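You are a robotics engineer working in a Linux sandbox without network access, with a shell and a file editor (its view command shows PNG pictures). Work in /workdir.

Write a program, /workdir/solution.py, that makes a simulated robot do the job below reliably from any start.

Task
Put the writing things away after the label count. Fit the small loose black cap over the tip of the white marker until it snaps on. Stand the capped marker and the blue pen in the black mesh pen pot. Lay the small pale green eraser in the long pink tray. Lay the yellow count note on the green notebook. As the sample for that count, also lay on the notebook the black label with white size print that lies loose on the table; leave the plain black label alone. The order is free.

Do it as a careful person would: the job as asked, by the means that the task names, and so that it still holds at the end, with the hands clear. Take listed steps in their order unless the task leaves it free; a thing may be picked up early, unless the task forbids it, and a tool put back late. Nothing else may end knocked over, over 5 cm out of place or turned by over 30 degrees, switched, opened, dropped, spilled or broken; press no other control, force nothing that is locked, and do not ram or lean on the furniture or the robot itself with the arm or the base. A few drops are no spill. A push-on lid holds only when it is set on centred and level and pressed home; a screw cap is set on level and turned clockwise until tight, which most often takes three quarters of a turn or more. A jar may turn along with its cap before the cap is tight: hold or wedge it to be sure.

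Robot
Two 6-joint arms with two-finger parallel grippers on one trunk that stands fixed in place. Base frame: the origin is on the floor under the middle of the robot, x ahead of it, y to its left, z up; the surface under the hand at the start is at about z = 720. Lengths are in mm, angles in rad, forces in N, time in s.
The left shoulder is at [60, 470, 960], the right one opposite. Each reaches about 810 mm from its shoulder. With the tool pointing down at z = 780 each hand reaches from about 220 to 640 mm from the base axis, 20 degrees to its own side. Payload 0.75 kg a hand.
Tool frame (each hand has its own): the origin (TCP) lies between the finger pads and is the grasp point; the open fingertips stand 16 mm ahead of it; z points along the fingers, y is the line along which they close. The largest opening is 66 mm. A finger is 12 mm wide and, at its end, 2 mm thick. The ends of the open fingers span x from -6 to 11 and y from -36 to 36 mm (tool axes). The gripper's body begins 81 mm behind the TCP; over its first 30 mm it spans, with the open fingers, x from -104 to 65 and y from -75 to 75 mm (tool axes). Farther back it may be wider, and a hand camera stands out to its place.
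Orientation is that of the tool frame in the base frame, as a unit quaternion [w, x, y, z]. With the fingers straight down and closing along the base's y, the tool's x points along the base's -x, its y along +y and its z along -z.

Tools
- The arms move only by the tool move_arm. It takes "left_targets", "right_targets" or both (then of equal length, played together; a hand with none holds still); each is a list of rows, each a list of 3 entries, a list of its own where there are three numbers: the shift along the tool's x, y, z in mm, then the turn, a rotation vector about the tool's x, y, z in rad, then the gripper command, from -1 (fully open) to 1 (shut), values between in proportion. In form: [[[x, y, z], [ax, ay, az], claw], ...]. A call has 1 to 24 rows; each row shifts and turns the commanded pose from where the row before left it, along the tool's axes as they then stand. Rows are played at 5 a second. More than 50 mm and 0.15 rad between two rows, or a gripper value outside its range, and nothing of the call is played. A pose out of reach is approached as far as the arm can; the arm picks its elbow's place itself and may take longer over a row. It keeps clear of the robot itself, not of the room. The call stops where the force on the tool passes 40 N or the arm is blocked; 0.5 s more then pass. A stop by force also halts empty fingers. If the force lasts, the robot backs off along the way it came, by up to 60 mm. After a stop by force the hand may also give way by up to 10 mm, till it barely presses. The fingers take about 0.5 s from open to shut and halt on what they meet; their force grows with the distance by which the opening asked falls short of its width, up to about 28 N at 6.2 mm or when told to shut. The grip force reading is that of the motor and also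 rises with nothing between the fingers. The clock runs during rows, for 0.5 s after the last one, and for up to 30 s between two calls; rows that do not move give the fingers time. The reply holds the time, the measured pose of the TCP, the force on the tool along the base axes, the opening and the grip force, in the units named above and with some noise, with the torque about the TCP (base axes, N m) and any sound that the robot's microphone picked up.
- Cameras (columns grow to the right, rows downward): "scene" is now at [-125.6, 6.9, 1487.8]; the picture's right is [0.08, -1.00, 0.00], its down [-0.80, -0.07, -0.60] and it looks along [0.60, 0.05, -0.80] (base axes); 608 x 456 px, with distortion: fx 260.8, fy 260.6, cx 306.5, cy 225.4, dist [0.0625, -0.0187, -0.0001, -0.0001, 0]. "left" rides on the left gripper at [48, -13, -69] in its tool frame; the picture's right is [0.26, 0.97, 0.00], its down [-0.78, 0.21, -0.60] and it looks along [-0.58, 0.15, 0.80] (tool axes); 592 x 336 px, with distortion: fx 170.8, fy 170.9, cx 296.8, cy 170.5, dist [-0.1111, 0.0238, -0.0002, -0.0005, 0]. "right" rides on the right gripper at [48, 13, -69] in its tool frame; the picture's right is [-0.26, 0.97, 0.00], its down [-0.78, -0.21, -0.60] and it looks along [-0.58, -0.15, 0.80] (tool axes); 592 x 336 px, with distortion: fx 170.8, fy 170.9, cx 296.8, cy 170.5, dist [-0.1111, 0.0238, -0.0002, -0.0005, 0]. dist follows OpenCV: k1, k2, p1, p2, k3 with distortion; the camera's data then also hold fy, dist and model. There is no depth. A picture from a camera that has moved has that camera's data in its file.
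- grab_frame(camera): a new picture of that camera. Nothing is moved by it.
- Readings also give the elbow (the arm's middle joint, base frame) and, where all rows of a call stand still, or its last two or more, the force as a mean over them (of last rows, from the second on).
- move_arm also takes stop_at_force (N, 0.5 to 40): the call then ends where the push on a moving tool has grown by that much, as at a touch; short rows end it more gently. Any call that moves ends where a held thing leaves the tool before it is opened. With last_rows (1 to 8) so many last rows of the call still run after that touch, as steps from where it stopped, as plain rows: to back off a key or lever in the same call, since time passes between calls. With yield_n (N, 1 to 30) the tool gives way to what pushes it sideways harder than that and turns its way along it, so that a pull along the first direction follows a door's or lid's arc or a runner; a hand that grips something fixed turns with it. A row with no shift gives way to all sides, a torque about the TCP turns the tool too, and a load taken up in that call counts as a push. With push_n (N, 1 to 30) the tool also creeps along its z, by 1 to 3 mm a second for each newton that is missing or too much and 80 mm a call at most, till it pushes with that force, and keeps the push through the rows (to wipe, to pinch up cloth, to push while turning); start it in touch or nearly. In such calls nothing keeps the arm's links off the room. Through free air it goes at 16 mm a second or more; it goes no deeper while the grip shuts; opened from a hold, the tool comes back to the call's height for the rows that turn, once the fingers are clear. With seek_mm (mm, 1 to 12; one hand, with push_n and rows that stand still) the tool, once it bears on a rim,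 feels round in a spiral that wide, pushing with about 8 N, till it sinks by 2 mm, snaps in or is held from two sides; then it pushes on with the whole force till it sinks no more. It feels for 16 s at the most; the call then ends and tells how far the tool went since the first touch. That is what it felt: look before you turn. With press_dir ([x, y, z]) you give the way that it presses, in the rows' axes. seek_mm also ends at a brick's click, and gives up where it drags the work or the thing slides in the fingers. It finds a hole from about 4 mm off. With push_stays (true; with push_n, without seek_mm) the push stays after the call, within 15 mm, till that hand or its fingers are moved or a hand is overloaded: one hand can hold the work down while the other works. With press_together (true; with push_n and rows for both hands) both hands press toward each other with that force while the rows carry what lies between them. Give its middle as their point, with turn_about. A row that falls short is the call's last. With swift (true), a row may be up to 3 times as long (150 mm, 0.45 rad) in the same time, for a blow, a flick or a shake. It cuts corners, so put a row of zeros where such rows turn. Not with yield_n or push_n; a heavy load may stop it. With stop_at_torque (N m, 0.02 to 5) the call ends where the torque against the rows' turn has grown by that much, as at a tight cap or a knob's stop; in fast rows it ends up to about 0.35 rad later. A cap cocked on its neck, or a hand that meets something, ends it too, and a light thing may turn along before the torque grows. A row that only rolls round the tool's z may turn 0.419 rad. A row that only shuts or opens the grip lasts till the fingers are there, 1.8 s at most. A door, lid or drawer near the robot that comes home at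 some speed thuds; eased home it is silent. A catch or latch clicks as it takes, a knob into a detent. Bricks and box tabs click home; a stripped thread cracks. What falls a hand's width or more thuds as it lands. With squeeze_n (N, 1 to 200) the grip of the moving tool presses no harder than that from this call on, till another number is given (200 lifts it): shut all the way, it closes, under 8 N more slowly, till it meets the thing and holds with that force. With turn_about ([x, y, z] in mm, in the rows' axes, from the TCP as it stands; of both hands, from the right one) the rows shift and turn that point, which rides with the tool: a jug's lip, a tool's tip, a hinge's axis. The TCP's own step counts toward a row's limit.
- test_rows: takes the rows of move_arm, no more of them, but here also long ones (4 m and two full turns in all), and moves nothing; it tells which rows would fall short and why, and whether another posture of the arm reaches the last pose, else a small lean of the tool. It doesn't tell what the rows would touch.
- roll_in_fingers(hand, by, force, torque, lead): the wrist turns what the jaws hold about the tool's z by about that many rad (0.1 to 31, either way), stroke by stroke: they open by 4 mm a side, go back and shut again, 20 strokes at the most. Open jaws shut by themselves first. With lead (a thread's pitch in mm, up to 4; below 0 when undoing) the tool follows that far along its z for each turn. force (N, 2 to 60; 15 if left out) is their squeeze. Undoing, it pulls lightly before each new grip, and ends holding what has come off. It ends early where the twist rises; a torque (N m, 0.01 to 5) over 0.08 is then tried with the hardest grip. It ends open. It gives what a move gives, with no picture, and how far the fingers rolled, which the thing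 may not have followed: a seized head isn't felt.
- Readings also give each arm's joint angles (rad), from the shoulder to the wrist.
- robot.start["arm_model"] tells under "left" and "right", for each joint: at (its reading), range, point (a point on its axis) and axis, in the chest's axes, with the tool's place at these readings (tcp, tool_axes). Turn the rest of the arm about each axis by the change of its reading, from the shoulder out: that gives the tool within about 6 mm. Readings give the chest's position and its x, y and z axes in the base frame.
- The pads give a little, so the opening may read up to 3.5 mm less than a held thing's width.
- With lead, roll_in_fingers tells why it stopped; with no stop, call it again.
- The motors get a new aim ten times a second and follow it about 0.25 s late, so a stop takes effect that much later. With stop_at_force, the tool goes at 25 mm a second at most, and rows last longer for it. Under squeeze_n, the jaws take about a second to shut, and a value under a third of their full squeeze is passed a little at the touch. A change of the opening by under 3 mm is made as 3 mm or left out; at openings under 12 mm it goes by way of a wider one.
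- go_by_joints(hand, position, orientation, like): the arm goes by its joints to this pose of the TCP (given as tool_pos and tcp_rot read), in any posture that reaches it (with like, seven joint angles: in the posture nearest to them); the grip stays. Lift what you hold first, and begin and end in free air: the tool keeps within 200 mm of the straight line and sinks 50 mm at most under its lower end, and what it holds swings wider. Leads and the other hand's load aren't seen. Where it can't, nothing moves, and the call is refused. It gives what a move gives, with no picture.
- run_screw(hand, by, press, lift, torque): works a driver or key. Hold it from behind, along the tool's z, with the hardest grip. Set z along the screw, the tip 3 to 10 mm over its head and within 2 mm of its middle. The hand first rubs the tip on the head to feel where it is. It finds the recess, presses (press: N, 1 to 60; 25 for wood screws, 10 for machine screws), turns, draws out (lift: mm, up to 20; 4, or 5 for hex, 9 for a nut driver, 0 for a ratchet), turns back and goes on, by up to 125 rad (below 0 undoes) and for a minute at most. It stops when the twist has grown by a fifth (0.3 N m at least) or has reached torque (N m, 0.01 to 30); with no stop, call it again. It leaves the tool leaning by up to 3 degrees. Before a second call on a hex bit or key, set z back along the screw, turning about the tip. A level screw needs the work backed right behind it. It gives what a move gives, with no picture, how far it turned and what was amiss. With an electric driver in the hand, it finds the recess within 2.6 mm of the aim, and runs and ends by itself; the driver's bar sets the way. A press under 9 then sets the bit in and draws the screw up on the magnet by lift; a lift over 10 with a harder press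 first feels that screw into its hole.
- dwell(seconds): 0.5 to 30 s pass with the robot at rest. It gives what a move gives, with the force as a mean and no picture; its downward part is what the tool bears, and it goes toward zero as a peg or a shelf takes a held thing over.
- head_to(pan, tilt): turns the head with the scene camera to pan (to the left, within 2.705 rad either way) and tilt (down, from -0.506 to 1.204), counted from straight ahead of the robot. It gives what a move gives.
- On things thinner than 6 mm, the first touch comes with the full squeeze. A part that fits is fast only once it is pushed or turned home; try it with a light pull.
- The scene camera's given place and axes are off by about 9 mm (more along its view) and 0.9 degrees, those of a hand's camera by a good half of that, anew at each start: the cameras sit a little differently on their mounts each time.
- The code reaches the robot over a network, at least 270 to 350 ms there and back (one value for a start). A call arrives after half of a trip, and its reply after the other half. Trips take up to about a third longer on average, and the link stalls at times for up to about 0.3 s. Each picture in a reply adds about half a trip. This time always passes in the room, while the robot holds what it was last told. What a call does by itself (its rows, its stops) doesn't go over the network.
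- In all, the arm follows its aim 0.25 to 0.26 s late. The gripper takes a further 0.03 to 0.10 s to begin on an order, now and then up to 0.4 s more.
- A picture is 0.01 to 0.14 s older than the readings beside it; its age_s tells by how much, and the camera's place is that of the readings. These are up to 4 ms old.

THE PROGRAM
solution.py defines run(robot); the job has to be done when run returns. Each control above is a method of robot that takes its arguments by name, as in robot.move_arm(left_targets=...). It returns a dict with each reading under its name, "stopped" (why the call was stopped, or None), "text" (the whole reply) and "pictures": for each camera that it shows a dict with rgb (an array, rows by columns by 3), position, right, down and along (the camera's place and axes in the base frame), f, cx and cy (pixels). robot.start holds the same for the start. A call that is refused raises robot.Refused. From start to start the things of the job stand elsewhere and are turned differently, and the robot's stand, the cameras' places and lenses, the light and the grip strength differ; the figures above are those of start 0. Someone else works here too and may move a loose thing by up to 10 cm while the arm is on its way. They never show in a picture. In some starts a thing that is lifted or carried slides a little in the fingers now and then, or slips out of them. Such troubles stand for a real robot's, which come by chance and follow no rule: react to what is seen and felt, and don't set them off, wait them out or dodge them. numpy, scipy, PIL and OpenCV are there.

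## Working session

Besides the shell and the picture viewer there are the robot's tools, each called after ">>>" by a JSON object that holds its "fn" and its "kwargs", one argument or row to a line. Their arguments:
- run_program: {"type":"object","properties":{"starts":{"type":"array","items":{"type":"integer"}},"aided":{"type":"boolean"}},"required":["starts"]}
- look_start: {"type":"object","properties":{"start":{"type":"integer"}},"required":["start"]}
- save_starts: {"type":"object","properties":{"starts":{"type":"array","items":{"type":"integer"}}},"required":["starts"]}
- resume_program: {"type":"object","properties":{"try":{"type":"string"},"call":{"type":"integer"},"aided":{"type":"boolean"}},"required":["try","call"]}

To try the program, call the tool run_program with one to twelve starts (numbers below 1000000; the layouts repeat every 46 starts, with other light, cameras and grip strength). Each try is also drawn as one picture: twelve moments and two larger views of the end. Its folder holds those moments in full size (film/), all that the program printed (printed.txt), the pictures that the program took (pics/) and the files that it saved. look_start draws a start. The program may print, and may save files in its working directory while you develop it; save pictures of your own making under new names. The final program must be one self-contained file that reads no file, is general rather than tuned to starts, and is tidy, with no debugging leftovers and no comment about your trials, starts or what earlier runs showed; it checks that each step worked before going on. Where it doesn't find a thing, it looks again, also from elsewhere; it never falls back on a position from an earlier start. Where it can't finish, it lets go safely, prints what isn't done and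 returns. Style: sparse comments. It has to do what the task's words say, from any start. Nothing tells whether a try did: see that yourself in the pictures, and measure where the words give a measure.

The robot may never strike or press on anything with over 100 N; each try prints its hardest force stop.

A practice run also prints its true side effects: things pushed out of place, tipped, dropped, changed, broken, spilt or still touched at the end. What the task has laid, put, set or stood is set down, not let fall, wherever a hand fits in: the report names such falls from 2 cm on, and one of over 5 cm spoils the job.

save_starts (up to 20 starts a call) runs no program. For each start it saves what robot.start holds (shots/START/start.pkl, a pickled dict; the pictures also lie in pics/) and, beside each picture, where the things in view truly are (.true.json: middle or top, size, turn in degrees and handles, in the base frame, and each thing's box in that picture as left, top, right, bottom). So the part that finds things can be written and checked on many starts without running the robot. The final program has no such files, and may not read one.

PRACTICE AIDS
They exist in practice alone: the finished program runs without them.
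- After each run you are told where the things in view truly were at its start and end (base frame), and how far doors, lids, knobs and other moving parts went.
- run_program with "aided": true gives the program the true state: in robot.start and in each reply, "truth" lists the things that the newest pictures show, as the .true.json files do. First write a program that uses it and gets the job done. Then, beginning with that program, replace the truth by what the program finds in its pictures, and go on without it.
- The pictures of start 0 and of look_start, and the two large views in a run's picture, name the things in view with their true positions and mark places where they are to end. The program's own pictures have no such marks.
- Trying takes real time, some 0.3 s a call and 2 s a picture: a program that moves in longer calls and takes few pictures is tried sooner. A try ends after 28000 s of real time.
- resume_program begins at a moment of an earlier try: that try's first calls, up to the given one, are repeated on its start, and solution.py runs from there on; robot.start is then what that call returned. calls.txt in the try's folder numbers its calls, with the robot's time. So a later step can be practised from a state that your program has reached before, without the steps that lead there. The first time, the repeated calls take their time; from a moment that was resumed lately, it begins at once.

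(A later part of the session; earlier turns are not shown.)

```bash
cd /workdir; cat src/p5_desk.py
```

```text
# ---------------------------------------------------------------- the desk

DECK = box((-200, 182), (-600, 600), (600, 845))  # the robot's own, with the margin that it keeps
# fingertip position, then yaw, lean and its bearing in degrees, for the left hand; the right one mirrors it
SURVEY = [(300, 250, 870, 0, 0, 0), (380, 100, 870, -50, 10, -50), (300, 40, 860, -110, 25, -80),
          (330, 0, 870, 60, 10, -70), (380, 60, 860, 100, 35, -60), (290, 160, 900, 50, 15, 100),
          (400, 150, 870, -10, 0, 0)]
PARK = (240, 470, 960, 0, 0, 0)


def station(arm, place):
    mirror = np.array([1, arm.sign, 1, arm.sign, 1, arm.sign])
    return (mirror * place)[:3].astype(float), downward(*np.radians(mirror * place)[3:])


def around(p, within):
    return np.repeat(p[:2], 2) + within * np.array([-1, 1, -1, 1])


def best_views(views, thing, count=4):
    def sight(view):
        seen = view.sees(np.vstack(thing.pieces())[None]).mean()
        return (0.1 + seen) * (view.p[2] - TABLE) / norm(view.p - thing.p) ** 2
    return sorted(views, key=sight)[-count:]


class Desk:
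    """What lies where, and how the hands get about."""

    def __init__(self, robot):
        self.robot = robot
        self.arms = self.left, self.right = Arm(robot, "left"), Arm(robot, "right")
        self.things, self.fixed, self.leave = {}, [DECK], []
        self.doubt, self.dice = 0.0, np.random.default_rng(0)  # to vary the choices after a failure
        self.near = self.back = self.end = self.head = self.last_view = None

    def other(self, arm):
        return self.right if arm is self.left else self.left

    def look(self, arm=None, focus=None):
        """A picture in which the robot is masked; with a focus, only its parts that could hide that point."""
        view = arm.look() if arm else View(self.robot.grab_frame(camera="scene")["pictures"]["scene"])
        if not arm and self.head:
            view.p, view.R = self.head
        self.mask(view, arm, np.inf if focus is None else norm(focus - view.p) + 25)
        view.hands = {each: each.pose() for each in self.arms}
        self.last_view = view
        return view

    def mask(self, view, arm, depth=np.inf):
        view.hide([corners((x, x + 60), (y, y + 60), (833,)) for x in (-20, 40, 100) for y in range(-600, 600, 60)])
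        view.hide([piece for other in self.arms if other is not arm for piece in other.pieces()
                   if norm(piece.mean(0) - view.p) < depth])

    def survey(self):
        """Calibrate on the table, and learn where it ends and where the clutter begins."""
        views = []
        for arm in self.arms:
            arm.opening = OPEN
            arm.follow(arm.between(arm.goal, arm.solve(*station(arm, PARK))))
        for arm in self.arms:
            arm.take(self.robot.head_to(pan=0.0, tilt=0.98) if arm is self.left else self.left.reply)
        views.append(View(self.robot.grab_frame(camera="scene")["pictures"]["scene"]))
        self.mask(views[0], None)
        for arm in self.arms:
            own = []
            for place in SURVEY + [PARK]:
                arm.follow(arm.between(arm.goal, arm.solve(*station(arm, place))), rest=2)
                own += [arm.look()] * (place is not PARK)
            fit_mount(arm, own)
            for view in own:
                arm.locate(view)
                self.mask(view, arm)
            views += own
        calibrate(self.arms, views)
        self.head = views[0].p, views[0].R
        self.measure(views)
        return views

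    def measure(self, views):
        points = grid(120, 720, -520, 200, 4)
        wood = np.median(top_view(views, points, ["wood"]), 1) > 0.5
        _, labels, stats, _ = cv2.connectedComponentsWithStats(np.uint8(top_view(views, points, ["teal"]) > 0.5))
        if len(stats) < 2 or not wood.any():
            raise Trouble("the table wasn't recognised")
        mat = points[labels == 1 + stats[1:, 4].argmax()]
        self.near = points[wood.argmax(), 0, 0]
        self.back = min(np.percentile(mat[:, 0], 2), self.near + 325)
        strip = grid(self.near + 20, self.back, 200, 640, 4)
        bare = np.mean(top_view(views, strip, ["wood", "green"]) > 0.5, 0) > 0.25
        self.end = strip[0, np.flatnonzero(np.r_[True, bare[1:]])[-1], 1]
        self.fence(np.percentile(mat[:, 1], 98))

    def fence(self, left):
        """Keep out of the tubs and bags that stand behind and beside the cutting mat."""
        self.fixed += [box((self.back + 10, 1100), (left + 220, 600), (TABLE, TABLE + 74)),
                       box((self.back + 75, 1100), (-900, 600), (TABLE, TABLE + 74)),
                       box((self.back + 30, 1100), (-900, left - 130), (TABLE, TABLE + 103)),
                       box((self.back + 110, 1100), (-900, left - 40), (TABLE, TABLE + 280))]

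    def obstacles(self, ignore=()):
        return self.fixed + [thing for name, thing in self.things.items() if name not in ignore]

    def clearance(self, arm, width, ignore=(), alone=False, bare=False):
        """A function that tells the room around the hand and its load at a pose."""
        obstacles, other = self.obstacles(ignore), self.other(arm)
        p, R = station(other, PARK) if alone else other.pose()
        partner = cKDTree(p + hand_points(round(other.width)) @ R.T)
        hand = hand_points(round(width))
        upper = np.flatnonzero(hand[:, 2] < -25)
        if arm.load and not bare:
            ends = np.vstack(arm.load.pieces())
            hand = np.vstack([hand, ends[::3], np.linspace(arm.load.along(arm.load.low[0]),
                                                           arm.load.along(arm.load.high[0]), 12)])

        def room(p, R):
            points = p + hand @ R.T
            return min(points[upper, 2].min() - TABLE, partner.query(points, distance_upper_bound=60)[0].min() - 8,
                       *(thing.distance(points).min() for thing in obstacles))
        return room

    def choose(self, arm, options, width, ignore=(), via=(45 * Z,), **how):
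        """Of (cost, position, orientation) the cheapest that has reach and room, also when shifted by via."""
        room, best = self.clearance(arm, width, ignore, **how), (np.inf, None)
        options = [(cost + self.doubt * self.dice.random(), p, R) for cost, p, R in options]
        for cost, p, R in sorted(options, key=lambda option: option[0]):
            if cost > best[0]:
                break
            if norm(level(p - 216 * R[:, 2] - arm.shoulder)) > 600:
                continue
            q = arm.solve(p, R)
            if q is None or any(arm.solve(p + shift, R, q) is None for shift in via):
                continue
            gap = min(room(p + t * shift, R) for shift in via for t in np.linspace(0, 1, 2 + int(norm(shift) / 25)))
            cost += 12 * ramp(gap, 18, 3) ** 2 + 4 * ramp(q[1], 1.06, 1.16) + 3 * ramp(q[4], 0.5, 0.2)
            cost += 4 * ramp(abs(q[5]), 2.6, 3.0)
            if gap > 3 and cost < best[0]:
                best = cost, (p, R)
        if best[1] is None:
            raise Blocked(f"no room or reach for the {arm.side} hand")
        return best[1]

    def travel(self, arm, p, R, ignore=(), **options):
        """Go to a pose by the lowest way that has room."""
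        goal = arm.solve(np.asarray(p, float), R)
        if goal is None:
            raise Blocked(f"the {arm.side} hand can't reach")
        room = self.clearance(arm, max(arm.opening, arm.width), ignore)

        def raised(q, z):
            p, R = arm.pose(q)
            inward = unit(level(arm.shoulder - p))
            paths = (arm.straight(at_height(p + pull * inward, max(z, p[2])), R, 30, q) for pull in (0, 30, 70, 120))
            return next(filter(None, paths), [q])

        def margin(path):
            poses = [arm.pose(q) for q in path]
            return min(min(room(p, R), arm.held(q).bottom - TABLE + 10 if arm.load else 99)
                       for (p, R), q in zip(poses, path))

        ways = []
        for z in TABLE + np.array([40, 70, 110, 150, 190, 240, 290]):
            up, down = raised(arm.goal, z), raised(goal, z)[::-1]
            across = arm.between(up[-1], down[0])
            ways.append((margin(across), len(ways), up + up[-1:] + across + down + [goal]))
            if ways[-1][0] > 22:
                break
        gap, _, path = max(ways)
        if gap < 3:
            raise Blocked(f"no free way for the {arm.side} hand")
        self.check(arm, arm.follow(path, **options))

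    def check(self, arm, why=None):
        if why:
            raise Trouble(f"the {arm.side} arm stopped: {why}")

    def visit(self, arm, place):
        p, R = station(arm, place)
        if self.clearance(arm, max(arm.opening, arm.width))(p, R) < 15:
            raise Blocked(f"no room for the {arm.side} hand")
        self.travel(arm, p, R)

    def park(self, arm):
        if norm(arm.pose()[0] - station(arm, PARK)[0]) > 30:
            self.visit(arm, PARK)

    def find(self, kind, views, area=None, floor=TABLE, upright=False, ignore=()):
        """The best fit of a thing in an area of the bare table or another floor, or None."""
        model = resting(kind, floor, upright)
        zone = np.array([self.near + 12, self.back + 50, -620, self.end - 10])
        if area is not None:
            zone = np.c_[np.maximum(zone[::2], area[::2]), np.minimum(zone[1::2], area[1::2])].ravel()
        ignore = (kind, *ignore) + (() if kind in ("label", "cap") else ("note",))
        others = self.leave + [thing for name, thing in self.things.items() if name not in ignore]
        fits = []
        for score, guess in search(model, views, zone, 4 if kind in FIXTURES else 2, others):
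            if score > 0.1:
                fits.append(guess.fit_either_way(best_views(views, guess)))
                fits[-1].score = score
        return max((fit for fit in fits if fit.merit > (0.55 if kind in FIXTURES else 0.68)),
                   key=lambda fit: fit.merit, default=None)

    def refind(self, kind, views, within=125):
        """Look for a thing around where it was. Tells how far it has moved."""
        old = self.things[kind]
        new = old.fit_either_way(views)
        if new.match < 0.75:
            found = self.find(kind, views, around(old.p, within), old.bottom, old.upright)
            new = found if found and found.match > new.match + 0.08 else new
        if new.match < 0.45:
            raise Trouble(f"the {kind} isn't where it was")
        self.things[kind] = new
        return norm(new.p - old.p) + 0.5 * new.high[0] * norm(new.axis - old.axis)

    def approach(self, arm, kind, grips, width, rise=42.0, via=()):
        """Bring the open fingers over a thing, and return the pose for the grip."""
        for _ in range(4):
            old = self.things[kind]
            p, R = self.choose(arm, grips(old), width, [kind], (rise * Z, *via))
            arm.opening = width
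            self.travel(arm, p + rise * Z, R)
            if self.refind(kind, [self.look(arm)]) < 7:
                new = self.things[kind]
                turn = new.R @ old.R.T
                return new.p + turn @ (p - old.p), turn @ R
        raise Trouble(f"the {kind} keeps moving")

    def lower(self, arm, p, R, last=9.0):
        self.check(arm, arm.line(p + last * Z, R, step=12))
        arm.settle(1.0)
        self.check(arm, arm.line(p, R, step=4))
        arm.settle(1.0, tries=2)


def leaning_grips(p, closing, pitches, rolls=(0,), width=0.0, both_ways=True):
    """Options for fingertips just over p that close along a level direction."""
    for flip, pitch, roll in itertools.product((1, -1) if both_ways else (1,), np.radians(pitches), np.radians(rolls)):
        R = frame(flip * np.cross(closing, -Z), -Z) @ rot(roll * X) @ rot(pitch * Y)
        yield 6 * abs(pitch) + 25 * abs(roll), p + (5 * abs(np.sin(pitch)) + width / 2 * abs(np.sin(roll))) * Z, R
```

```bash
cd /workdir; sed -n 1,330p src/p6_jobs.py
```

```text
# ---------------------------------------------------------------- the jobs

SHEETS = {"note": 37.0, "label": 19.5}  # the opening that bows each just enough to hold it
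ROUND = np.radians(np.arange(0, 360, 30))
SEAT = 54.5  # the middle of the fitted cap, along the marker


class Tidy(Desk):
    """The steps of the job."""

    def __init__(self, robot):
        super().__init__(robot)
        self.done, self.capped, self.printed = set(), False, False
        self.rested, self.sweeps = {}, 0

    # -------- taking stock

    def take_stock(self, views=None):
        """Find everything afresh, and note what is where it belongs."""
        views = views or self.sweep()
        before, self.things, self.done = self.things, {}, set()
        for kind in FIXTURES:
            self.note(kind, self.find(kind, views, upright=kind == "pot") or before.get(kind))
        loose = {}
        for kind in ["pen", "note", "eraser", "label"] + (["capped marker"] if self.capped else ["marker", "cap"]):
            if all(not arm.load or arm.load.kind != kind for arm in self.arms):
                loose[kind], placed = self.loose(kind, views), self.put_away(kind, views)
                if placed and (not loose[kind] or placed.merit > loose[kind].merit - 0.1):
                    del loose[kind]
                    self.things[kind] = placed
                    self.done.add(kind)
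        for kind in sorted(filter(loose.get, loose), key=lambda kind: -loose[kind].merit):
            taken = any(norm(thing.p - loose[kind].p) < 25 for thing in self.things.values())
            self.note(kind, self.loose(kind, views) if taken else loose[kind])

    def note(self, kind, thing):
        if thing:
            self.things[kind] = thing

    def sweep(self):
        self.sweeps += 1
        for arm in self.arms:
            self.park(arm)
        views = [self.look()]
        for arm in self.arms:
            for place in SURVEY:
                with contextlib.suppress(Blocked):
                    self.visit(arm, np.add(place, (0, 0, 45 if arm.load else 30, (0, 20, -20)[self.sweeps % 3], 0, 0)))
                    views.append(self.look(arm))
            self.park(arm)
        return views

    def loose(self, kind, views):
        found = [self.find(kind, views)]
        if kind == "cap":
            found.append(self.find(kind, views, upright=True))
        if not any(found) and "notebook" in self.things:
            found.append(self.on_notebook(kind, views))
        return max(filter(None, found), key=lambda thing: thing.merit + 0.1 * thing.axis[2], default=None)

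    def put_away(self, kind, views):
        """The thing, if the views show it where it belongs."""
        if kind in ("pen", "capped marker") and "pot" in self.things:
            return self.in_pot(kind, views)
        if kind == "eraser" and "tray" in self.things:
            tray = self.things["tray"]
            thing = self.find(kind, views, around(tray.p, 215), TABLE + 4, ignore=["tray"])
            return thing if thing and np.all(abs((thing.p - tray.p) @ tray.R)[:2] < tray.high[:2] - 7) else None
        if kind in SHEETS and "notebook" in self.things:
            return self.on_notebook(kind, views, Thing(kind, Z).high[0])

    def on_notebook(self, kind, views, margin=0.0):
        book = self.things["notebook"]
        thing = self.find(kind, views, around(book.p, 125), book.bottom + 13, ignore=["notebook"])
        return thing if thing and np.all(abs((thing.p - book.p) @ book.R)[:2] < book.high[:2] - margin) else None

    def in_pot(self, kind, views):
        """The stick, if its colour shows along a line from the pot's floor to its rim."""
        pot, model = self.things["pot"], Thing(kind, Z)
        colour, part = model.parts[0]
        places = np.linspace(part[:, 0].min() + 8, part[:, 0].max() - 3, 16) - model.low[0]
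        rng, best = np.random.default_rng(0), np.zeros((1, 4))
        for spread in (25, 10, 5, 2.5, 1):
            ends = (best[rng.integers(len(best), size=3000)] + rng.normal(0, spread, (3000, 4))).reshape(-1, 2, 2)
            ends /= np.maximum(np.linalg.norm(ends, axis=-1, keepdims=True) / 34, 1)
            feet = at_height(pot.p, TABLE + 4) + np.c_[ends[:, 0], np.zeros(3000)]
            axes = np.c_[ends[:, 1] - ends[:, 0], np.full(3000, 94)]
            axes /= np.linalg.norm(axes, axis=1)[:, None]
            score = top_view(views, feet[:, None] + places[:, None] * axes[:, None], [colour]).mean(1)
            best = ends.reshape(-1, 4)[np.argsort(-score)[:10]]
        k = score.argmax()
        thing = model.at(feet[k] - model.low[0] * axes[k], frame(axes[k], X))
        thing.match = thing.score = float(score[k])
        return thing if score[k] > 0.3 else None

    def need(self, *kinds):
        for kind in kinds:
            if kind not in self.things:
                raise Trouble(f"the {kind} wasn't found")
        return self.things[kinds[0]]

    def confirm(self, kind, arm):
        thing = self.put_away(kind, [self.look(arm)])
        if not thing:
            raise Trouble(f"the {kind} isn't seen where it was put")
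        self.things[kind] = thing
        self.done.add(kind)

    # -------- picking up and setting down

    def holding(self, arm):
        if arm.load.kind not in SHEETS:
            return 4.5 < arm.width < 27
        p, R = arm.pose()
        view = arm.look()
        view.clear[:] = 1
        between = p + corners((-4, 0, 4), (-3, 0, 3), (-4, -8))[None] @ R.T
        return top_view([view], between, arm.load.parts[0][:1]).mean() > 0.5

    def pick(self, arm, kind, grips, width=34):
        self.choose(arm, grips(self.need(kind)), width, [kind], alone=True)
        self.make_way(arm)
        p, R = self.approach(arm, kind, grips, width)
        self.lower(arm, p, R)
        if kind in SHEETS:
            self.touch_down(arm, p, R)
            arm.fingers(SHEETS[kind], steps=4)
        else:
            arm.fingers(0)
        thing = self.things.pop(kind)
        self.rested[kind] = thing.R
        arm.hold(thing)
        if kind not in SHEETS:  # the fingers have centred it and turned it square
            load = arm.load
            turn = turn_onto(load.axis, load.axis * ([1, 0, 1] if abs(load.axis[1]) < 0.7 else [0, 1, 0]))
            arm.load = load.at(turn @ load.p * [1, 0, 1], turn @ load.R)
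        arm.lift_off()
        self.check(arm, arm.line(p + 30 * Z, R, step=10))
        if not self.holding(arm):
            raise Trouble(f"the {kind} wasn't gripped")

    def touch_down(self, arm, p, R):
        """Rest both fingertips on the table; one that hovers by half a millimetre would miss a sheet's edge."""
        arm.settle(2.0, roll=0.005)
        arm.press(-7 * Z)
        for _ in range(5):
            roll = arm.pose()[1][2, 1]
            log("roll", np.degrees(roll), arm.pose()[0] - p)
            if abs(roll) * arm.width < 0.2:
                break
            R = R @ rot(0.8 * roll * X)
            arm.line(p, R, push=-7 * Z)

    def make_way(self, arm):
        self.park(self.other(arm))

    def release_width(self, arm):
        return 2 * arm.load.high[0] + 8 if arm.load.kind in SHEETS else min(arm.width + 11, OPEN)

    def set_down(self, arm, targets, onto=None, rise=35.0):
        """Carry the load to the best of some targets, look at what it goes onto, and let it go there."""
        def options():
            for cost, target in targets():
                p, R = arm.pose_for(target)
                yield cost + 6 * np.arccos(-R[2, 2]), p, R

        kind, width = arm.load.kind, self.release_width(arm)
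        for _ in range(4):
            p, R = self.choose(arm, options(), width, [onto], [rise * Z])
            self.travel(arm, p + rise * Z, R)
            if onto is None:
                break
            old, load = self.things[onto], arm.load
            views = [self.look(arm)]
            if not self.holding(arm):
                raise Trouble(f"the {kind} slipped out")
            moved = self.refind(onto, views)
            if onto == "pot":
                self.sight_load(arm, views)
            if moved < (25 if onto == "notebook" else 8):
                p, R = arm.pose_for(load.at(p + R @ load.p + self.things[onto].p - old.p, R @ load.R))
                break
        else:
            raise Trouble(f"the {onto} keeps moving")
        if onto == "pot":
            self.check(arm, arm.line(p + 104 * Z, R, step=12))
            arm.settle(1.5)
        self.check(arm, arm.line(p + 9 * Z, R, step=14))
        arm.settle(1.5, tries=2)
        self.check(arm, arm.line(p, R, step=4, push=0 * Z))
        self.things[kind], arm.load = arm.held(), None
        arm.fingers(width, steps=3)
        arm.lift_off()
        arm.line(p + 55 * Z, R, step=14)

    def sight_load(self, arm, views):
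        """See how the load really sits in the fingers; it may have slid or swung."""
        load, views = arm.load, [view.within(*view.hands[arm]) for view in views]
        grip = load.along((-4 * Z - load.p) @ load.axis)
        freedom = [np.r_[shift, 0, 0, 0] for shift in np.diag((3.0, 0.4, 3.0))]
        freedom += [np.r_[np.cross(turn, load.p - grip), turn] for turn in np.diag((0.025, 0.12, 0.025))]

        def best(turns, slides):
            guesses = [load.at(grip + rot(turn * Y) @ (load.along(slide) - grip), rot(turn * Y) @ load.R)
                       for turn in turns for slide in slides]
            return max((guess.fit(views, np.array(freedom), (9, 6, 4, 2.5)) for guess in guesses),
                       key=lambda fit: fit.match - 0.15 * norm(fit.axis - load.axis) - 0.002 * norm(fit.p - load.p))

        fit = best((0, -0.15, 0.15), (0,))
        if fit.match < 0.6:
            fit = best(np.linspace(-1.2, 1.2, 13), (0, -10, 10))
        if fit.match < 0.3:
            raise Trouble(f"the {load.kind} isn't seen in the fingers")
        arm.load = fit
        return fit.match

    def spots(self, step=20):
        return grid(max(self.near + 60, 240), self.back - 40, -330, 330, step).reshape(-1, 3)

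    def gap(self, points, ignore=()):
        """Room on the table around these points."""
        return np.min([thing.distance(points + 2 * Z) for thing in self.obstacles(ignore)], 0)

    def lay_down(self, arm, for_arm=None):
        """Set the load on a free part of the table, within easy reach of an arm."""
        kind, for_arm = arm.load.kind, for_arm or arm
        model = arm.load.at(np.zeros(3), self.rested[kind])
        spots = self.spots()

        def targets():
            for turn in ROUND:
                thing = model.at(spots[0], rot(turn * Z) @ model.R)
                ends = np.linspace(-1, 1, 7)[:, None, None] * thing.high[0] * level(thing.axis)
                gaps = self.gap(spots + ends).min(0)
                far = np.linalg.norm(spots - at_height(for_arm.shoulder, TABLE), axis=1)
                costs = 8 * ramp(gaps, 50, 15) + 0.15 * np.maximum(far - 530, 0) + 5 * ramp(spots[:, 0], 300, 240)
                costs += 0.005 * np.linalg.norm(spots - arm.pose()[0], axis=1) + 1 - np.cos(turn)
                for k in np.flatnonzero(gaps > 12):
                    yield costs[k], thing.at(spots[k] + (0.5 - model.bottom) * Z)
        self.set_down(arm, targets)

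    def cross_grips(self, thing, places=(0,), pitches=(0, 10, -10, 20, -20, 30, -30), skews=(0, 15, -15, 30, -30)):
        """Grips across a lying thing. A skew grip turns it as the fingers shut, which needs room."""
        others = [other for other in self.things.values() if other.kind not in (thing.kind, *SHEETS)]
        for place, skew in itertools.product(places, np.radians(skews)):
            p = at_height(thing.along(place), thing.bottom + 1.7)
            shaft = p + np.linspace(thing.low[0] - place, thing.high[0] - place, 9)[:, None] * (rot(skew * Z) @ thing.axis)
            if not skew or all(other.distance(shaft).min() > 12 for other in others):
                for cost, p, R in leaning_grips(p, rot(skew * Z) @ thing.R[:, 1], pitches, (0, 8, -8), 20):
                    yield cost + 0.08 * abs(place) + 20 * abs(skew), p, R

    def fetch(self, arm, kind, grips):
        """Pick a thing up; if that is too awkward, one hand first moves it to a better place."""
        for _ in range(2):
            with contextlib.suppress(Blocked):
                return self.pick(arm, kind, grips)
            thing = self.need(kind)
            places = np.linspace(-0.45, 0.45, 5) * thing.high[0]
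            for mover in sorted(self.arms, key=lambda arm: norm(thing.p - arm.shoulder)):
                with contextlib.suppress(Blocked):
                    if not mover.load:
                        self.pick(mover, kind, self.cap_grips if kind == "cap" else
                                  lambda thing: self.cross_grips(thing, places))
                        break
            else:
                break
            self.lay_down(mover, arm)
        self.pick(arm, kind, grips)

    # -------- eraser

    def eraser(self):
        def grips(eraser):
            yield from self.cross_grips(eraser)
            for cost, p, R in self.cross_grips(eraser.at(eraser.p, rot(np.pi / 2 * Z) @ eraser.R)):
                yield cost + 6, p, R

        def targets():
            tray = self.things["tray"]
            rested = self.rested["eraser"]
            for place, turn, tilt in itertools.product(np.arange(-180, 181, 20), ROUND, (0, 0.15, -0.15)):
                R = rot((bearing(tray.axis) - bearing(rested[:, 0]) + turn) * Z) @ rested
                p = at_height(tray.along(place), TABLE + 8.5 + 9 * abs(tilt))
                yield (3 * abs(np.sin(turn)) + 20 * abs(tilt) + 0.003 * norm(p - self.right.pose()[0]),
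                       self.right.load.at(p, rot(tilt * tray.axis) @ R))

        self.need("eraser", "tray")
        self.fetch(self.right, "eraser", grips)
        self.set_down(self.right, targets, "tray")
        self.confirm("eraser", self.right)

    # -------- note and label

    def bow_grips(self, sheet):
        for k in range(2 if sheet.kind == "note" else 1):
            yield from leaning_grips(at_height(sheet.p, sheet.bottom + 2), sheet.R[:, k], [0])

    def approach(self, arm, kind, *args, **options):
        pose = super().approach(arm, kind, *args, **options)
        if kind == "label" and not self.printed:
            label = self.things.pop(kind)
            face = label.p + grid(-11, 11.5, -4.5, 5, 0.5, 0) @ label.R.T
            blue = self.last_view.sample(face, self.last_view.light)[..., 2]
            self.printed = np.percentile(blue, 97) > 1.35 * np.median(blue)
            if not self.printed:
                self.leave.append(label)
                raise Trouble("this label is the plain one")
            self.things[kind] = label
        return pose

    def slide(self, kind):
        """Slide a sheet with the fingertips toward where the left hand can take it."""
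        sheet = self.things[kind]
        size, width = sheet.high[0] + 4, round(sheet.high[0] * 0.8)
        room = self.clearance(self.left, 2 * size, [kind], alone=True)

        def awkward(p):
            gap = max(room(p, R) for cost, p, R in self.bow_grips(sheet.at(p)) if cost == 0)
            return max(0, norm(level(p - self.left.shoulder)) - 550) + 3 * np.clip(25 - gap, 0, 35)

        def touches(sheet):
            for yaw, lean in itertools.product(ROUND, (0, 10, 20, 30, -10, -20, -30)):
                p, closing = at_height(sheet.p, TABLE + 2.5), rot(yaw * Z) @ sheet.axis
                for cost, p, R in leaning_grips(p, closing, [lean], both_ways=False):
                    yield cost + abs(np.sin(yaw)), p, R

        goals = self.spots()
        goals = goals[np.linalg.norm(goals - sheet.p, axis=1) < 260]
        ways = np.linspace(at_height(sheet.p, TABLE), goals, 20)[3:]
        goals = goals[self.gap(ways, [kind]).min(0) > min(size + 8, self.gap(sheet.p, [kind]) - 2)]
```

```bash
cd /workdir; sed -n 331,660p src/p6_jobs.py
```

```text
        now = awkward(sheet.p)
        ranked = sorted((awkward(p) + 0.08 * norm(p - sheet.p), k) for k, p in enumerate(goals))
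        arms = sorted(self.arms, key=lambda arm: norm(sheet.p - arm.shoulder))
        for (cost, k), arm in itertools.product(ranked[:12] + ranked[12::5], arms):
            shift = level(goals[k] - sheet.p)
            if cost > now - 8:
                break
            try:
                self.choose(arm, touches(sheet), width, [kind], (42 * Z, shift), alone=True)
            except Blocked:
                continue
            self.make_way(arm)
            p, R = self.approach(arm, kind, touches, width, via=[shift])
            if norm(self.things[kind].p - sheet.p) < 10:
                self.lower(arm, p, R)
                arm.press(-7 * Z)
                self.check(arm, arm.line(p + shift - Z, R, step=9, push=-7 * Z))
                self.things[kind] = self.things[kind].at(self.things[kind].p + level(arm.pose()[0] - p))
                arm.lift_off()
                arm.line(p + shift + 42 * Z, R)
                self.refind(kind, [self.look(arm)])
            return
        raise Blocked(f"there is no way to slide the {kind}")

    def sheet(self, kind):
        def targets():
            book, load = self.things["notebook"], self.left.load
            for x, y in itertools.product(np.arange(-36, 37, 18), np.arange(-60, 61, 20)):
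                p = at_height(book.p + book.R @ [x, y, 0], book.bottom + 13 + 1.3)
                apart = self.gap(p, [kind, "notebook"]) - load.high[0]
                for turn in ROUND * (apart > 10):
                    yield (0.02 * np.hypot(x, y) + 8 * ramp(apart, 30, 10) + 1 - np.cos(turn) + 99 * (apart <= 10),
                           load.at(p, rot(turn * Z) @ self.rested[kind]))

        width = 2 * self.need(kind, "notebook").high[0] + 7
        for _ in range(5):
            with contextlib.suppress(Blocked):
                self.pick(self.left, kind, self.bow_grips, width)
                break
            self.slide(kind)
        else:
            raise Trouble(f"the {kind} didn't slide")
        self.set_down(self.left, targets, "notebook")
        self.confirm(kind, self.left)

    # -------- marker and pen

    def offering_grips(self, stick):
        """Grips that leave the stick's front end free and in sight of the hand's camera."""
        for back in (46, 52):
            for cost, p, R in self.cross_grips(stick, [stick.high[0] - back], (0, 10, -10, 20, -20), [0]):
                if R[:, 0] @ stick.axis > 0 and R[:, 2] @ stick.axis > -0.25:
                    yield cost + 0.2 * (back - 46) - 4 * R[:, 2] @ stick.axis, p, R

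    def cap_grips(self, cap):
        if abs(cap.axis[2]) < 0.9:
            yield from self.cross_grips(cap, pitches=(0, 10, -10, 20, -20))
            return
        for yaw, pitch, roll in itertools.product(ROUND, (0, 8, -8, 16, -16, 24, -24), (0, 6, -6)):
            for cost, p, R in leaning_grips(cap.p, heading(yaw), [pitch], [roll], both_ways=False):
                yield cost + 5 * np.cos(yaw) ** 2, cap.p + 1.5 * Z, R

    def right_poses(self, place):
        """Poses of the right hand with its load on the axis of the left hand's stick."""
        stick, across = self.left.held(), self.left.pose()[1][:, 2]
        for roll in np.r_[ROUND, ROUND + 0.26]:
            p, R = self.right.pose_for(self.right.load.at(stick.along(place), stick.R @ rot(roll * X)))
            if R[2, 2] < -0.45:
                yield 5 * (1 - abs(R[:, 1] @ across)) + 2 * R[2, 2], p, R

    def meet(self, place, width):
        """Hold the stick out, and bring the right hand's load onto its axis short of a place."""
        left, right = self.arms
        if abs(right.load.axis[2]) > 0.7:
            axes = [rot(turn * Z) @ unit([0, -1, up]) for turn in (0, 0.4, -0.4) for up in (1.0, 1.4)]
        else:
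            axes = [rot(turn * Z) @ unit([way, 0, 0.1]) for turn in (0, 0.3, -0.3) for way in (1, -1)]
        x = (self.near + self.back) / 2 - 20
        for (dx, y, z), axis in itertools.product(((0, 20, 855), (0, 70, 885), (40, 20, 900), (-30, -20, 930)), axes):
            end = np.array([max(x, 320) + dx, y, z])
            options = []
            for roll in np.r_[ROUND, ROUND + 0.26]:
                p, R = left.pose_for(left.load.at(end - left.load.high[0] * axis, frame(axis, Z) @ rot(roll * X)))
                if R[2, 2] < -0.4:
                    options.append((4 * norm(R[:, 2] - unit([0, -1, -1])), p, R))
            with contextlib.suppress(Blocked):
                self.make_way(left)
                self.travel(left, *self.choose(left, options, OPEN * 0.6, via=[-20 * axis]))
                left.settle(2.0, tries=1)
                self.sight_load(left, [self.look(left)])
                axis = left.held().axis
                p, R = self.choose(right, self.right_poses(place), width, via=[80 * axis], bare=True)
                self.travel(right, p + 80 * axis, R)
                return
        raise Blocked("the hands find no place to meet")

    def line_up(self, place, step=12.0, **options):
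        """Put the right hand's load on the stick's axis at a place, keeping its roll."""
        stick, load = self.left.held(), self.right.held(self.right.goal)
        p, R = self.right.pose_for(load.at(stick.along(place), turn_onto(load.axis, stick.axis) @ load.R))
        self.check(self.right, self.right.line(p, R, step=step, **options))
        self.left.take(self.right.reply)

    def apart(self):
        """Where the right hand's load is: along the stick, and off its axis."""
        stick, load = self.left.held(), self.right.held()
        offset = stick.R.T @ (load.along(load.low[0]) - stick.p)
        return offset[0] - load.low[0], norm(offset[1:])

    def look_between(self):
        """Both hands' pictures of the front end of the left hand's stick."""
        stick = self.left.held()
        return [self.look(arm, stick.along(stick.high[0])) for arm in self.arms]

    def press_together(self, force, neutral):
        rows = {}
        for arm, aim, sign in zip(self.arms, neutral, (1, -1)):
            aims = list(np.linspace(arm.aim, aim + arm.leaning(sign * force, aim), 4)[[1, 2, 3, 3]])
            rows[arm.side + "_targets"], arm.aim = arm.rows(aims, [arm.opening] * 4), aims[-1]
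        reply = self.robot.move_arm(**rows)
        for arm in self.arms:
            arm.take(reply)
            if reply["stopped"]:
                arm.aim = arm.q.copy()
            arm.resync()
        self.check(self.right, reply["stopped"])

    def aim_cap(self):
        """Bring the cap's mouth before the marker's tip, by sight."""
        for k, place in enumerate(SEAT + np.array([48, 35, 34, 34, 34])):
            self.line_up(place, step=8)
            self.right.settle(0.7, slack=self.left.held().axis)
            views = self.look_between()
            for arm in self.arms:
                if not self.holding(arm):
                    raise Trouble(f"the {arm.load.kind} slipped out")
                self.sight_load(arm, views)
            log("apart", self.apart())
            if k and self.apart()[1] < 1.2:
                break

    def push_cap_home(self):
        """Tells whether the cap snapped on. If not, it is drawn back."""
        left, right = self.arms
        right.snapped, axis = False, left.held().axis
        for place in SEAT + np.arange(29, 0, -3):
            self.line_up(place, step=3, push=0 * Z if place < SEAT + 15 else None)
            if place > SEAT + 15:
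                right.settle(0.8, tries=2, slack=axis)
            log("in", place - SEAT, self.apart()[0] - SEAT, self.apart()[1], right.snapped)
            if right.snapped or self.apart()[0] > place + 10 or self.apart()[1] > 4.5:
                break
        else:
            neutral = [arm.aim.copy() for arm in self.arms]
            for force in range(4, 26, 3):
                depth = self.apart()[0] - SEAT
                if right.snapped or depth < -7 or depth > 8 and force > 8:
                    break
                self.press_together(force * axis, neutral)
                log("push", force, self.apart()[0] - SEAT, self.apart()[1], right.snapped)
            self.press_together(2 * axis, neutral)
        if not right.snapped:
            before = self.apart()[0]
            self.line_up(before + 16, step=3, push=0 * Z)
            if self.apart()[0] - before > 5 and not right.snapped:
                self.line_up(SEAT + 60)
                return False
        return True

    def cap_marker(self):
        left, right = self.arms
        self.need("marker", "cap")
        self.fetch(left, "marker", self.offering_grips)
        self.fetch(right, "cap", self.cap_grips)
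        for attempt in range(4):
            if attempt == 0 or abs(right.load.axis[2]) < 0.7:
                self.meet(SEAT, right.width)
            self.aim_cap()
            if self.push_cap_home():
                break
            if abs(right.load.axis[2]) < 0.7:  # it was lying, so either end may be the open one
                right.load = right.load.at(right.load.p, right.load.R @ rot(np.pi * Z))
        else:
            raise Trouble("the cap doesn't snap on")
        self.capped, self.rested["capped marker"] = True, self.rested["marker"]
        left.load = Thing("capped marker", left.load.p, left.load.R)
        if abs(right.load.axis[2]) > 0.9:
            right.hold(left.held())
            self.withdraw(left)
        else:
            self.withdraw(right)

    def withdraw(self, arm):
        """Let go of what the other hand holds too."""
        arm.load = None
        arm.fingers(40)
        arm.resync()
        p, R = arm.pose()
        self.check(arm, arm.line(p - 60 * R[:, 2], R, step=12))

    def hand_over(self):
        """The right hand takes the stick by its front end, in line with the fingers."""
        left, right = self.arms
        right.load, right.opening = left.load.at((left.load.high[0] - 20) * Z, frame(-Z, X)), 34
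        try:
            self.meet(0, 34)
            for place in (44, 30):
                self.line_up(place)
                right.settle(1.0, slack=left.held().axis)
                self.sight_load(left, self.look_between())
            self.line_up(0, step=8)
            right.settle(0.8, slack=left.held().axis)
            right.fingers(0)
            left.take(right.reply)
            if not self.holding(right) or not self.holding(left):
                raise Trouble(f"the {left.load.kind} wasn't handed over")
        except (Trouble, self.robot.Refused):
            self.withdraw(right)
            raise
        right.hold(left.held())
        self.withdraw(left)

    def stick(self, kind):
        left, right = self.arms

        def targets():
            pot, load = self.things["pot"], right.load
            others = [self.things[name] for name in self.done & {"pen", "capped marker"}]
            for way, roll in itertools.product(map(heading, ROUND), ROUND):
                axis = unit(Z + 0.13 * way)
                thing = load.at(at_height(pot.p, TABLE + 3) + 12 * way - load.low[0] * axis, frame(axis, way) @ rot(roll * X))
                shaft = np.linspace(thing.along(load.low[0]), thing.along(load.high[0]), 8)
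                yield sum(30 * ramp(other.distance(shaft).min(), 30, 5) + 5 * way @ unit(level(other.axis))
                          for other in others), thing

        self.need("pot")
        if kind == "marker" and not self.capped:
            self.cap_marker()
        kind = "capped marker" if kind == "marker" else kind
        if not right.load:
            if not left.load:
                self.fetch(left, kind, self.offering_grips)
            self.hand_over()
        self.sight_load(right, [self.look(arm) for arm in self.arms])
        self.make_way(right)
        self.set_down(right, targets, "pot", rise=150)
        self.confirm(kind, right)

    # -------- the whole job

    def recover(self):
        """Free both hands and bring them clear."""
        for arm in self.arms[::-1]:
            with contextlib.suppress(Trouble, self.robot.Refused):
                arm.resync()
                if arm.load and not self.holding(arm):
                    arm.load = None
                if not arm.load:
                    arm.fingers(max(arm.width, 30))
                if arm.pose()[0][2] < TABLE + 30:
                    arm.lift_off()
                    arm.line(arm.pose()[0] + 35 * Z)
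        for arm in self.arms[::-1]:
            with contextlib.suppress(Trouble, self.robot.Refused):
                if arm.load:
                    self.lay_down(arm)

    def left_to_do(self):
        return [job for job in ("eraser", "label", "marker", "pen", "note")
                if {"marker": "capped marker"}.get(job, job) not in self.done]

    def work(self):
        failures = collections.Counter()
        self.take_stock(self.survey())
        while self.left_to_do():
            job = min(self.left_to_do(), key=lambda job: failures[job] // 2)
            if self.right.load:
                job = self.right.load.kind.split()[-1]
            if failures[job] >= 10:
                break
            log("job", job)
            self.doubt = min(failures[job], 4)
            try:
                self.eraser() if job == "eraser" else self.sheet(job) if job in SHEETS else self.stick(job)
                if not self.left_to_do():
                    self.take_stock()
                    failures.update(self.left_to_do())
            except (Trouble, self.robot.Refused) as trouble:
                print(f"{job}: {trouble}")
                failures[job] += 2 if isinstance(trouble, Blocked) else 1
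                busy = any(arm.load for arm in self.arms)
                self.recover()
                if busy or failures[job] > 2 or not isinstance(trouble, Blocked):
                    self.take_stock()


def log(*words):
    pass


def run(robot):
    tidy = Tidy(robot)
    try:
        tidy.work()
    except (Trouble, robot.Refused) as trouble:
        print("Stopped:", trouble)
    tidy.recover()
    for arm in tidy.arms:
        with contextlib.suppress(Trouble, robot.Refused):
            tidy.park(arm)
    print("Not done: " + ", ".join(tidy.left_to_do()) if tidy.left_to_do() else "Everything is put away.")
```

```bash
cd /workdir; cat dev/mk.py dev/full.py dev/fake.py dev/ed.py; ls dev; cat dev/dbg.py
```

```text
import sys,glob,pickle,base64,os
# mk.py [test file] [calibration runs...]
s=''.join(open(f).read() for f in sorted(glob.glob('/workdir/src/p*.py')))
if len(sys.argv)>1:
    s+=open('/workdir/dev/dbg.py').read()
    C=[]
    for r in sys.argv[2:]:
        C.append((pickle.load(open(f'/workdir/runs/{r}/log.pkl','rb'))['start']['left_tool_pos'],pickle.load(open(f'/workdir/dev/{r}.cal','rb'))))
    s+=f"import base64\nCALS=pickle.loads(base64.b64decode({base64.b64encode(pickle.dumps(C))!r}))\n"
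    s+=open(sys.argv[1]).read().replace('#TRACE',open('/workdir/dev/trace.py').read())
open('/workdir/solution.py','w').write(s.rstrip()+'\n')
#TRACE
run0=run
def run(robot):
    ROB[0]=robot=Rec(robot)
    try: run0(robot)
    finally: robot.dump()
_cal=calibrate
def calibrate(arms,views):
    r=_cal(arms,views); log('calib',r)
    pickle.dump({**{a.side:(a.errors,a.mount) for a in arms},'scene':(views[0].p,views[0].R)},open('cal.pkl','wb')); return r
"""planning-only dry run on the saved layouts with a perfect robot"""
from off import *
from common import load,truth
import traceback
NAMES={'marker':'marker pen','pen':'pen','cap':'marker cap','pot':'pen pot','eraser':'eraser','note':'count note','label':'lone size label','notebook':'notebook','tray':'long pink tray'}
class FR:
    class Refused(Exception): pass
    def __init__(s,n): s.start=load(n)
def send(self,aims,openings=None,**o):
    if openings: self.opening=openings[-1]
    self.aim=aims[-1].copy(); self.q=self.goal.copy(); self.width=max(self.opening,12 if self.opening==0 else 0); CNT[0]+=1; CNT[1]+=len(aims)
CNT=[0,0]
Arm.send=send; Arm.take0=Arm.take
Arm.settle=lambda *a,**k:True
Arm.lift_off=lambda *a,**k:None
Arm.FRICTION=np.zeros((2,6)).tolist()
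class F(Tidy):
    def look(s,arm=None,focus=None): return None
    def refind(s,*a,**k): return 0
    def holding(s,a): return True
    def sight_load(s,*a,**k): return 1
    def confirm(s,k,a): s.done.add(k); s.ev.append(k[:4]+'!')
    def take_stock(s,v=None): pass
    def survey(s): pass
    def press_together(s,f,n): s.right.snapped=True
    def slide(s,k): Tidy.slide(s,k); s.ev.append('slide')
    def lay_down(s,a,b=None): Tidy.lay_down(s,a,b); s.ev.append('lay-'+a.side[0])
    def pick(s,a,k,*x): Tidy.pick(s,a,k,*x); s.ev.append(f'{a.side[0]}:{k[:4]}{np.degrees(np.arccos(min(1,-a.pose()[1][2,2]))):.0f}')
def setup(n,moved=None):
    T=truth(n); r=FR(n); d=F(r); d.ev=[]; d.printed=True
    for a in d.arms: a.take=lambda r:None; a.q=a.goal=a.aim=a.solve(*station(a,PARK))
    ref=None
    for k,off in(('count note',(0,0)),('lone size label',(40,110)),('marker pen',(36,11)),('marker cap',(161,140)),('tape tag',(-83,100))):
        if k in T: ref=np.array(T[k]['centre'][:2])+off; break
    for k,off in(('count note',(0,0)),('lone size label',(40,110)),('marker pen',(36,11)),('marker cap',(161,140))):
        T.setdefault(k,{'centre':[*(ref-off),720],**({'yaw':-90} if 'marker' in k else {})})
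    T.setdefault('long pink tray',{'centre':[ref[0]+26,ref[1]-295,725],'yaw':-90})
    T.setdefault('pen pot',{'centre':{1:[291,-198,0],5:[330,-260,0],15:[340,-300,0]}.get(n),'yaw':0})
    for k,nm in NAMES.items():
        if nm not in T: print('   missing',nm); continue
        t=T[nm]; m=resting(k,upright=k in('cap','pot'))
        d.things[k]=m.at(at_height(t['centre'],m.p[2]),rot(np.radians(t.get('yaw',20)+{'marker':90,'pen':180}.get(k,0))*Z)@m.R)
    d.near=ref[0]-270; d.back=d.near+325; d.end=500; d.fence(ref[1]-180)
    return d
if __name__=='__main__':
    for n in map(int,sys.argv[1:]):
        d=setup(n); t=time.time(); CNT[:]=0,0
        try: d.work()
        except Exception as e: traceback.print_exc(limit=-3)
        print(n,*d.ev,'LEFT' if d.left_to_do() else '',*d.left_to_do(),CNT,round(time.time()-t),flush=True)
def sub(f,a,b,n=1):
    import glob
    f=glob.glob(f'/workdir/src/p{f}*.py')[0]
    s=open(f).read(); assert a in s,(f,a); open(f,'w').write(s.replace(a,b,n))
def cut(f,a,b,new):
    """replace from the start of a up to the start of b"""
    import glob
    f=glob.glob(f'/workdir/src/p{f}*.py')[0]
    s=open(f).read(); i=s.index(a); j=s.index(b,i+1); open(f,'w').write(s[:i]+new+s[j:])
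004_start0.poses
004_start2.poses
005_start0.cal
005_start1.cal
005_start11.cal
005_start16.cal
005_start4.cal
005_start9.cal
ba0.py
base0.py
base1.py
cal1.py
common.py
dbg.py
ed.py
ev.py
f0.txt
f1.txt
fake.py
fing0.py
fit0.py
fr.py
fr2.py
full.py
geo.py
last.sh
mk.py
mont.py
off.py
replay.py
t.py
trace.py
v
x.py
import pickle
np.set_printoptions(precision=1,suppress=True,linewidth=200)
def TT(rep):
    return {x['name']+('_top' if 'top' in x else ''):x for x in rep['truth']}
class Rec:
    """records pictures and readings"""
    def __init__(s,r): s._r=r; s.start=r.start; s.Refused=r.Refused; s.log=[]; s.truth=TT(r.start) if 'truth' in r.start else {}
    def __getattr__(s,n):
        def f(**kw):
            rep=getattr(s._r,n)(**kw); s.log.append((n,kw,dict(rep)))
            if rep.get('truth'): s.truth.update(TT(rep))
            return rep
        return f
    def dump(s): pickle.dump(dict(start=dict(s.start),log=s.log),open('log.pkl','wb'))
def loadcal(robot,A):
    c=min(CALS,key=lambda c:norm(np.array(c[0])-robot.start['left_tool_pos']))[1]
    for s,a in A.items(): a.errors,a.mount=c[s]
    return c
def st(a,tag=''):
    p,R=a.pose(); g,G=a.pose(a.goal)
    ex=[l for l in a.reply['text'].split('\n') if not l.startswith(('time','left_','right_','chest','head','left joints','right joints'))]
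    print(tag,a.side[0],'t',a.reply['time'],'p',p,'err',p-g,np.degrees(rotvec(R@G.T)),'F',a.force,'w',a.width,a.grip,*ex)
def tr(robot,n):
    t=robot.truth[n]; print('   ',n,t['centre'],t.get('own_corners',''),t.get('lies_open',''),t.get('tilt',''),t.get('top_z',''))
def sheet(robot,a,n,tag=''):
    a.look(); t=robot.truth[n]; c=np.array(t['own_corners']); e=[norm(c[i]-c[i-1]) for i in range(4)]
    print('   ',tag,t['centre'],'edges',np.array(e),'open',t['lies_open'],'top',t['top_z'],'w',a.width,a.grip)
    k=int(np.argmax(e)); return c.mean(0),bearing(c[k]-c[k-1])
NAMES={'marker':'marker pen','pen':'pen','cap':'marker cap','pot':'pen pot','eraser':'eraser','note':'count note','label':'lone size label','notebook':'notebook','tray':'long pink tray'}
def quick(robot,cls,only=None):
    """desk with stored calibration and true places"""
    d=cls(robot); c=loadcal(robot,{'left':d.left,'right':d.right}); T=robot.truth; d.G=c['gauge']
    for k,n in NAMES.items():
        t=c['truth'][n]; m=resting(k,upright=k in('cap','pot'))
        d.things[k]=m.at(at_height(t['centre']+d.G,m.p[2]),rot(np.radians(t.get('yaw',20)+{'marker':90,'pen':180}.get(k,0))*Z)@m.R)
    d.near=d.things['note'].p[0]-270; d.back=d.near+325; d.end=500
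    d.fence(d.things['note'].p[1]-180)
    return d
def snum(robot): 
    import os; return int(os.getcwd().split('start')[-1].split('_')[0])
```

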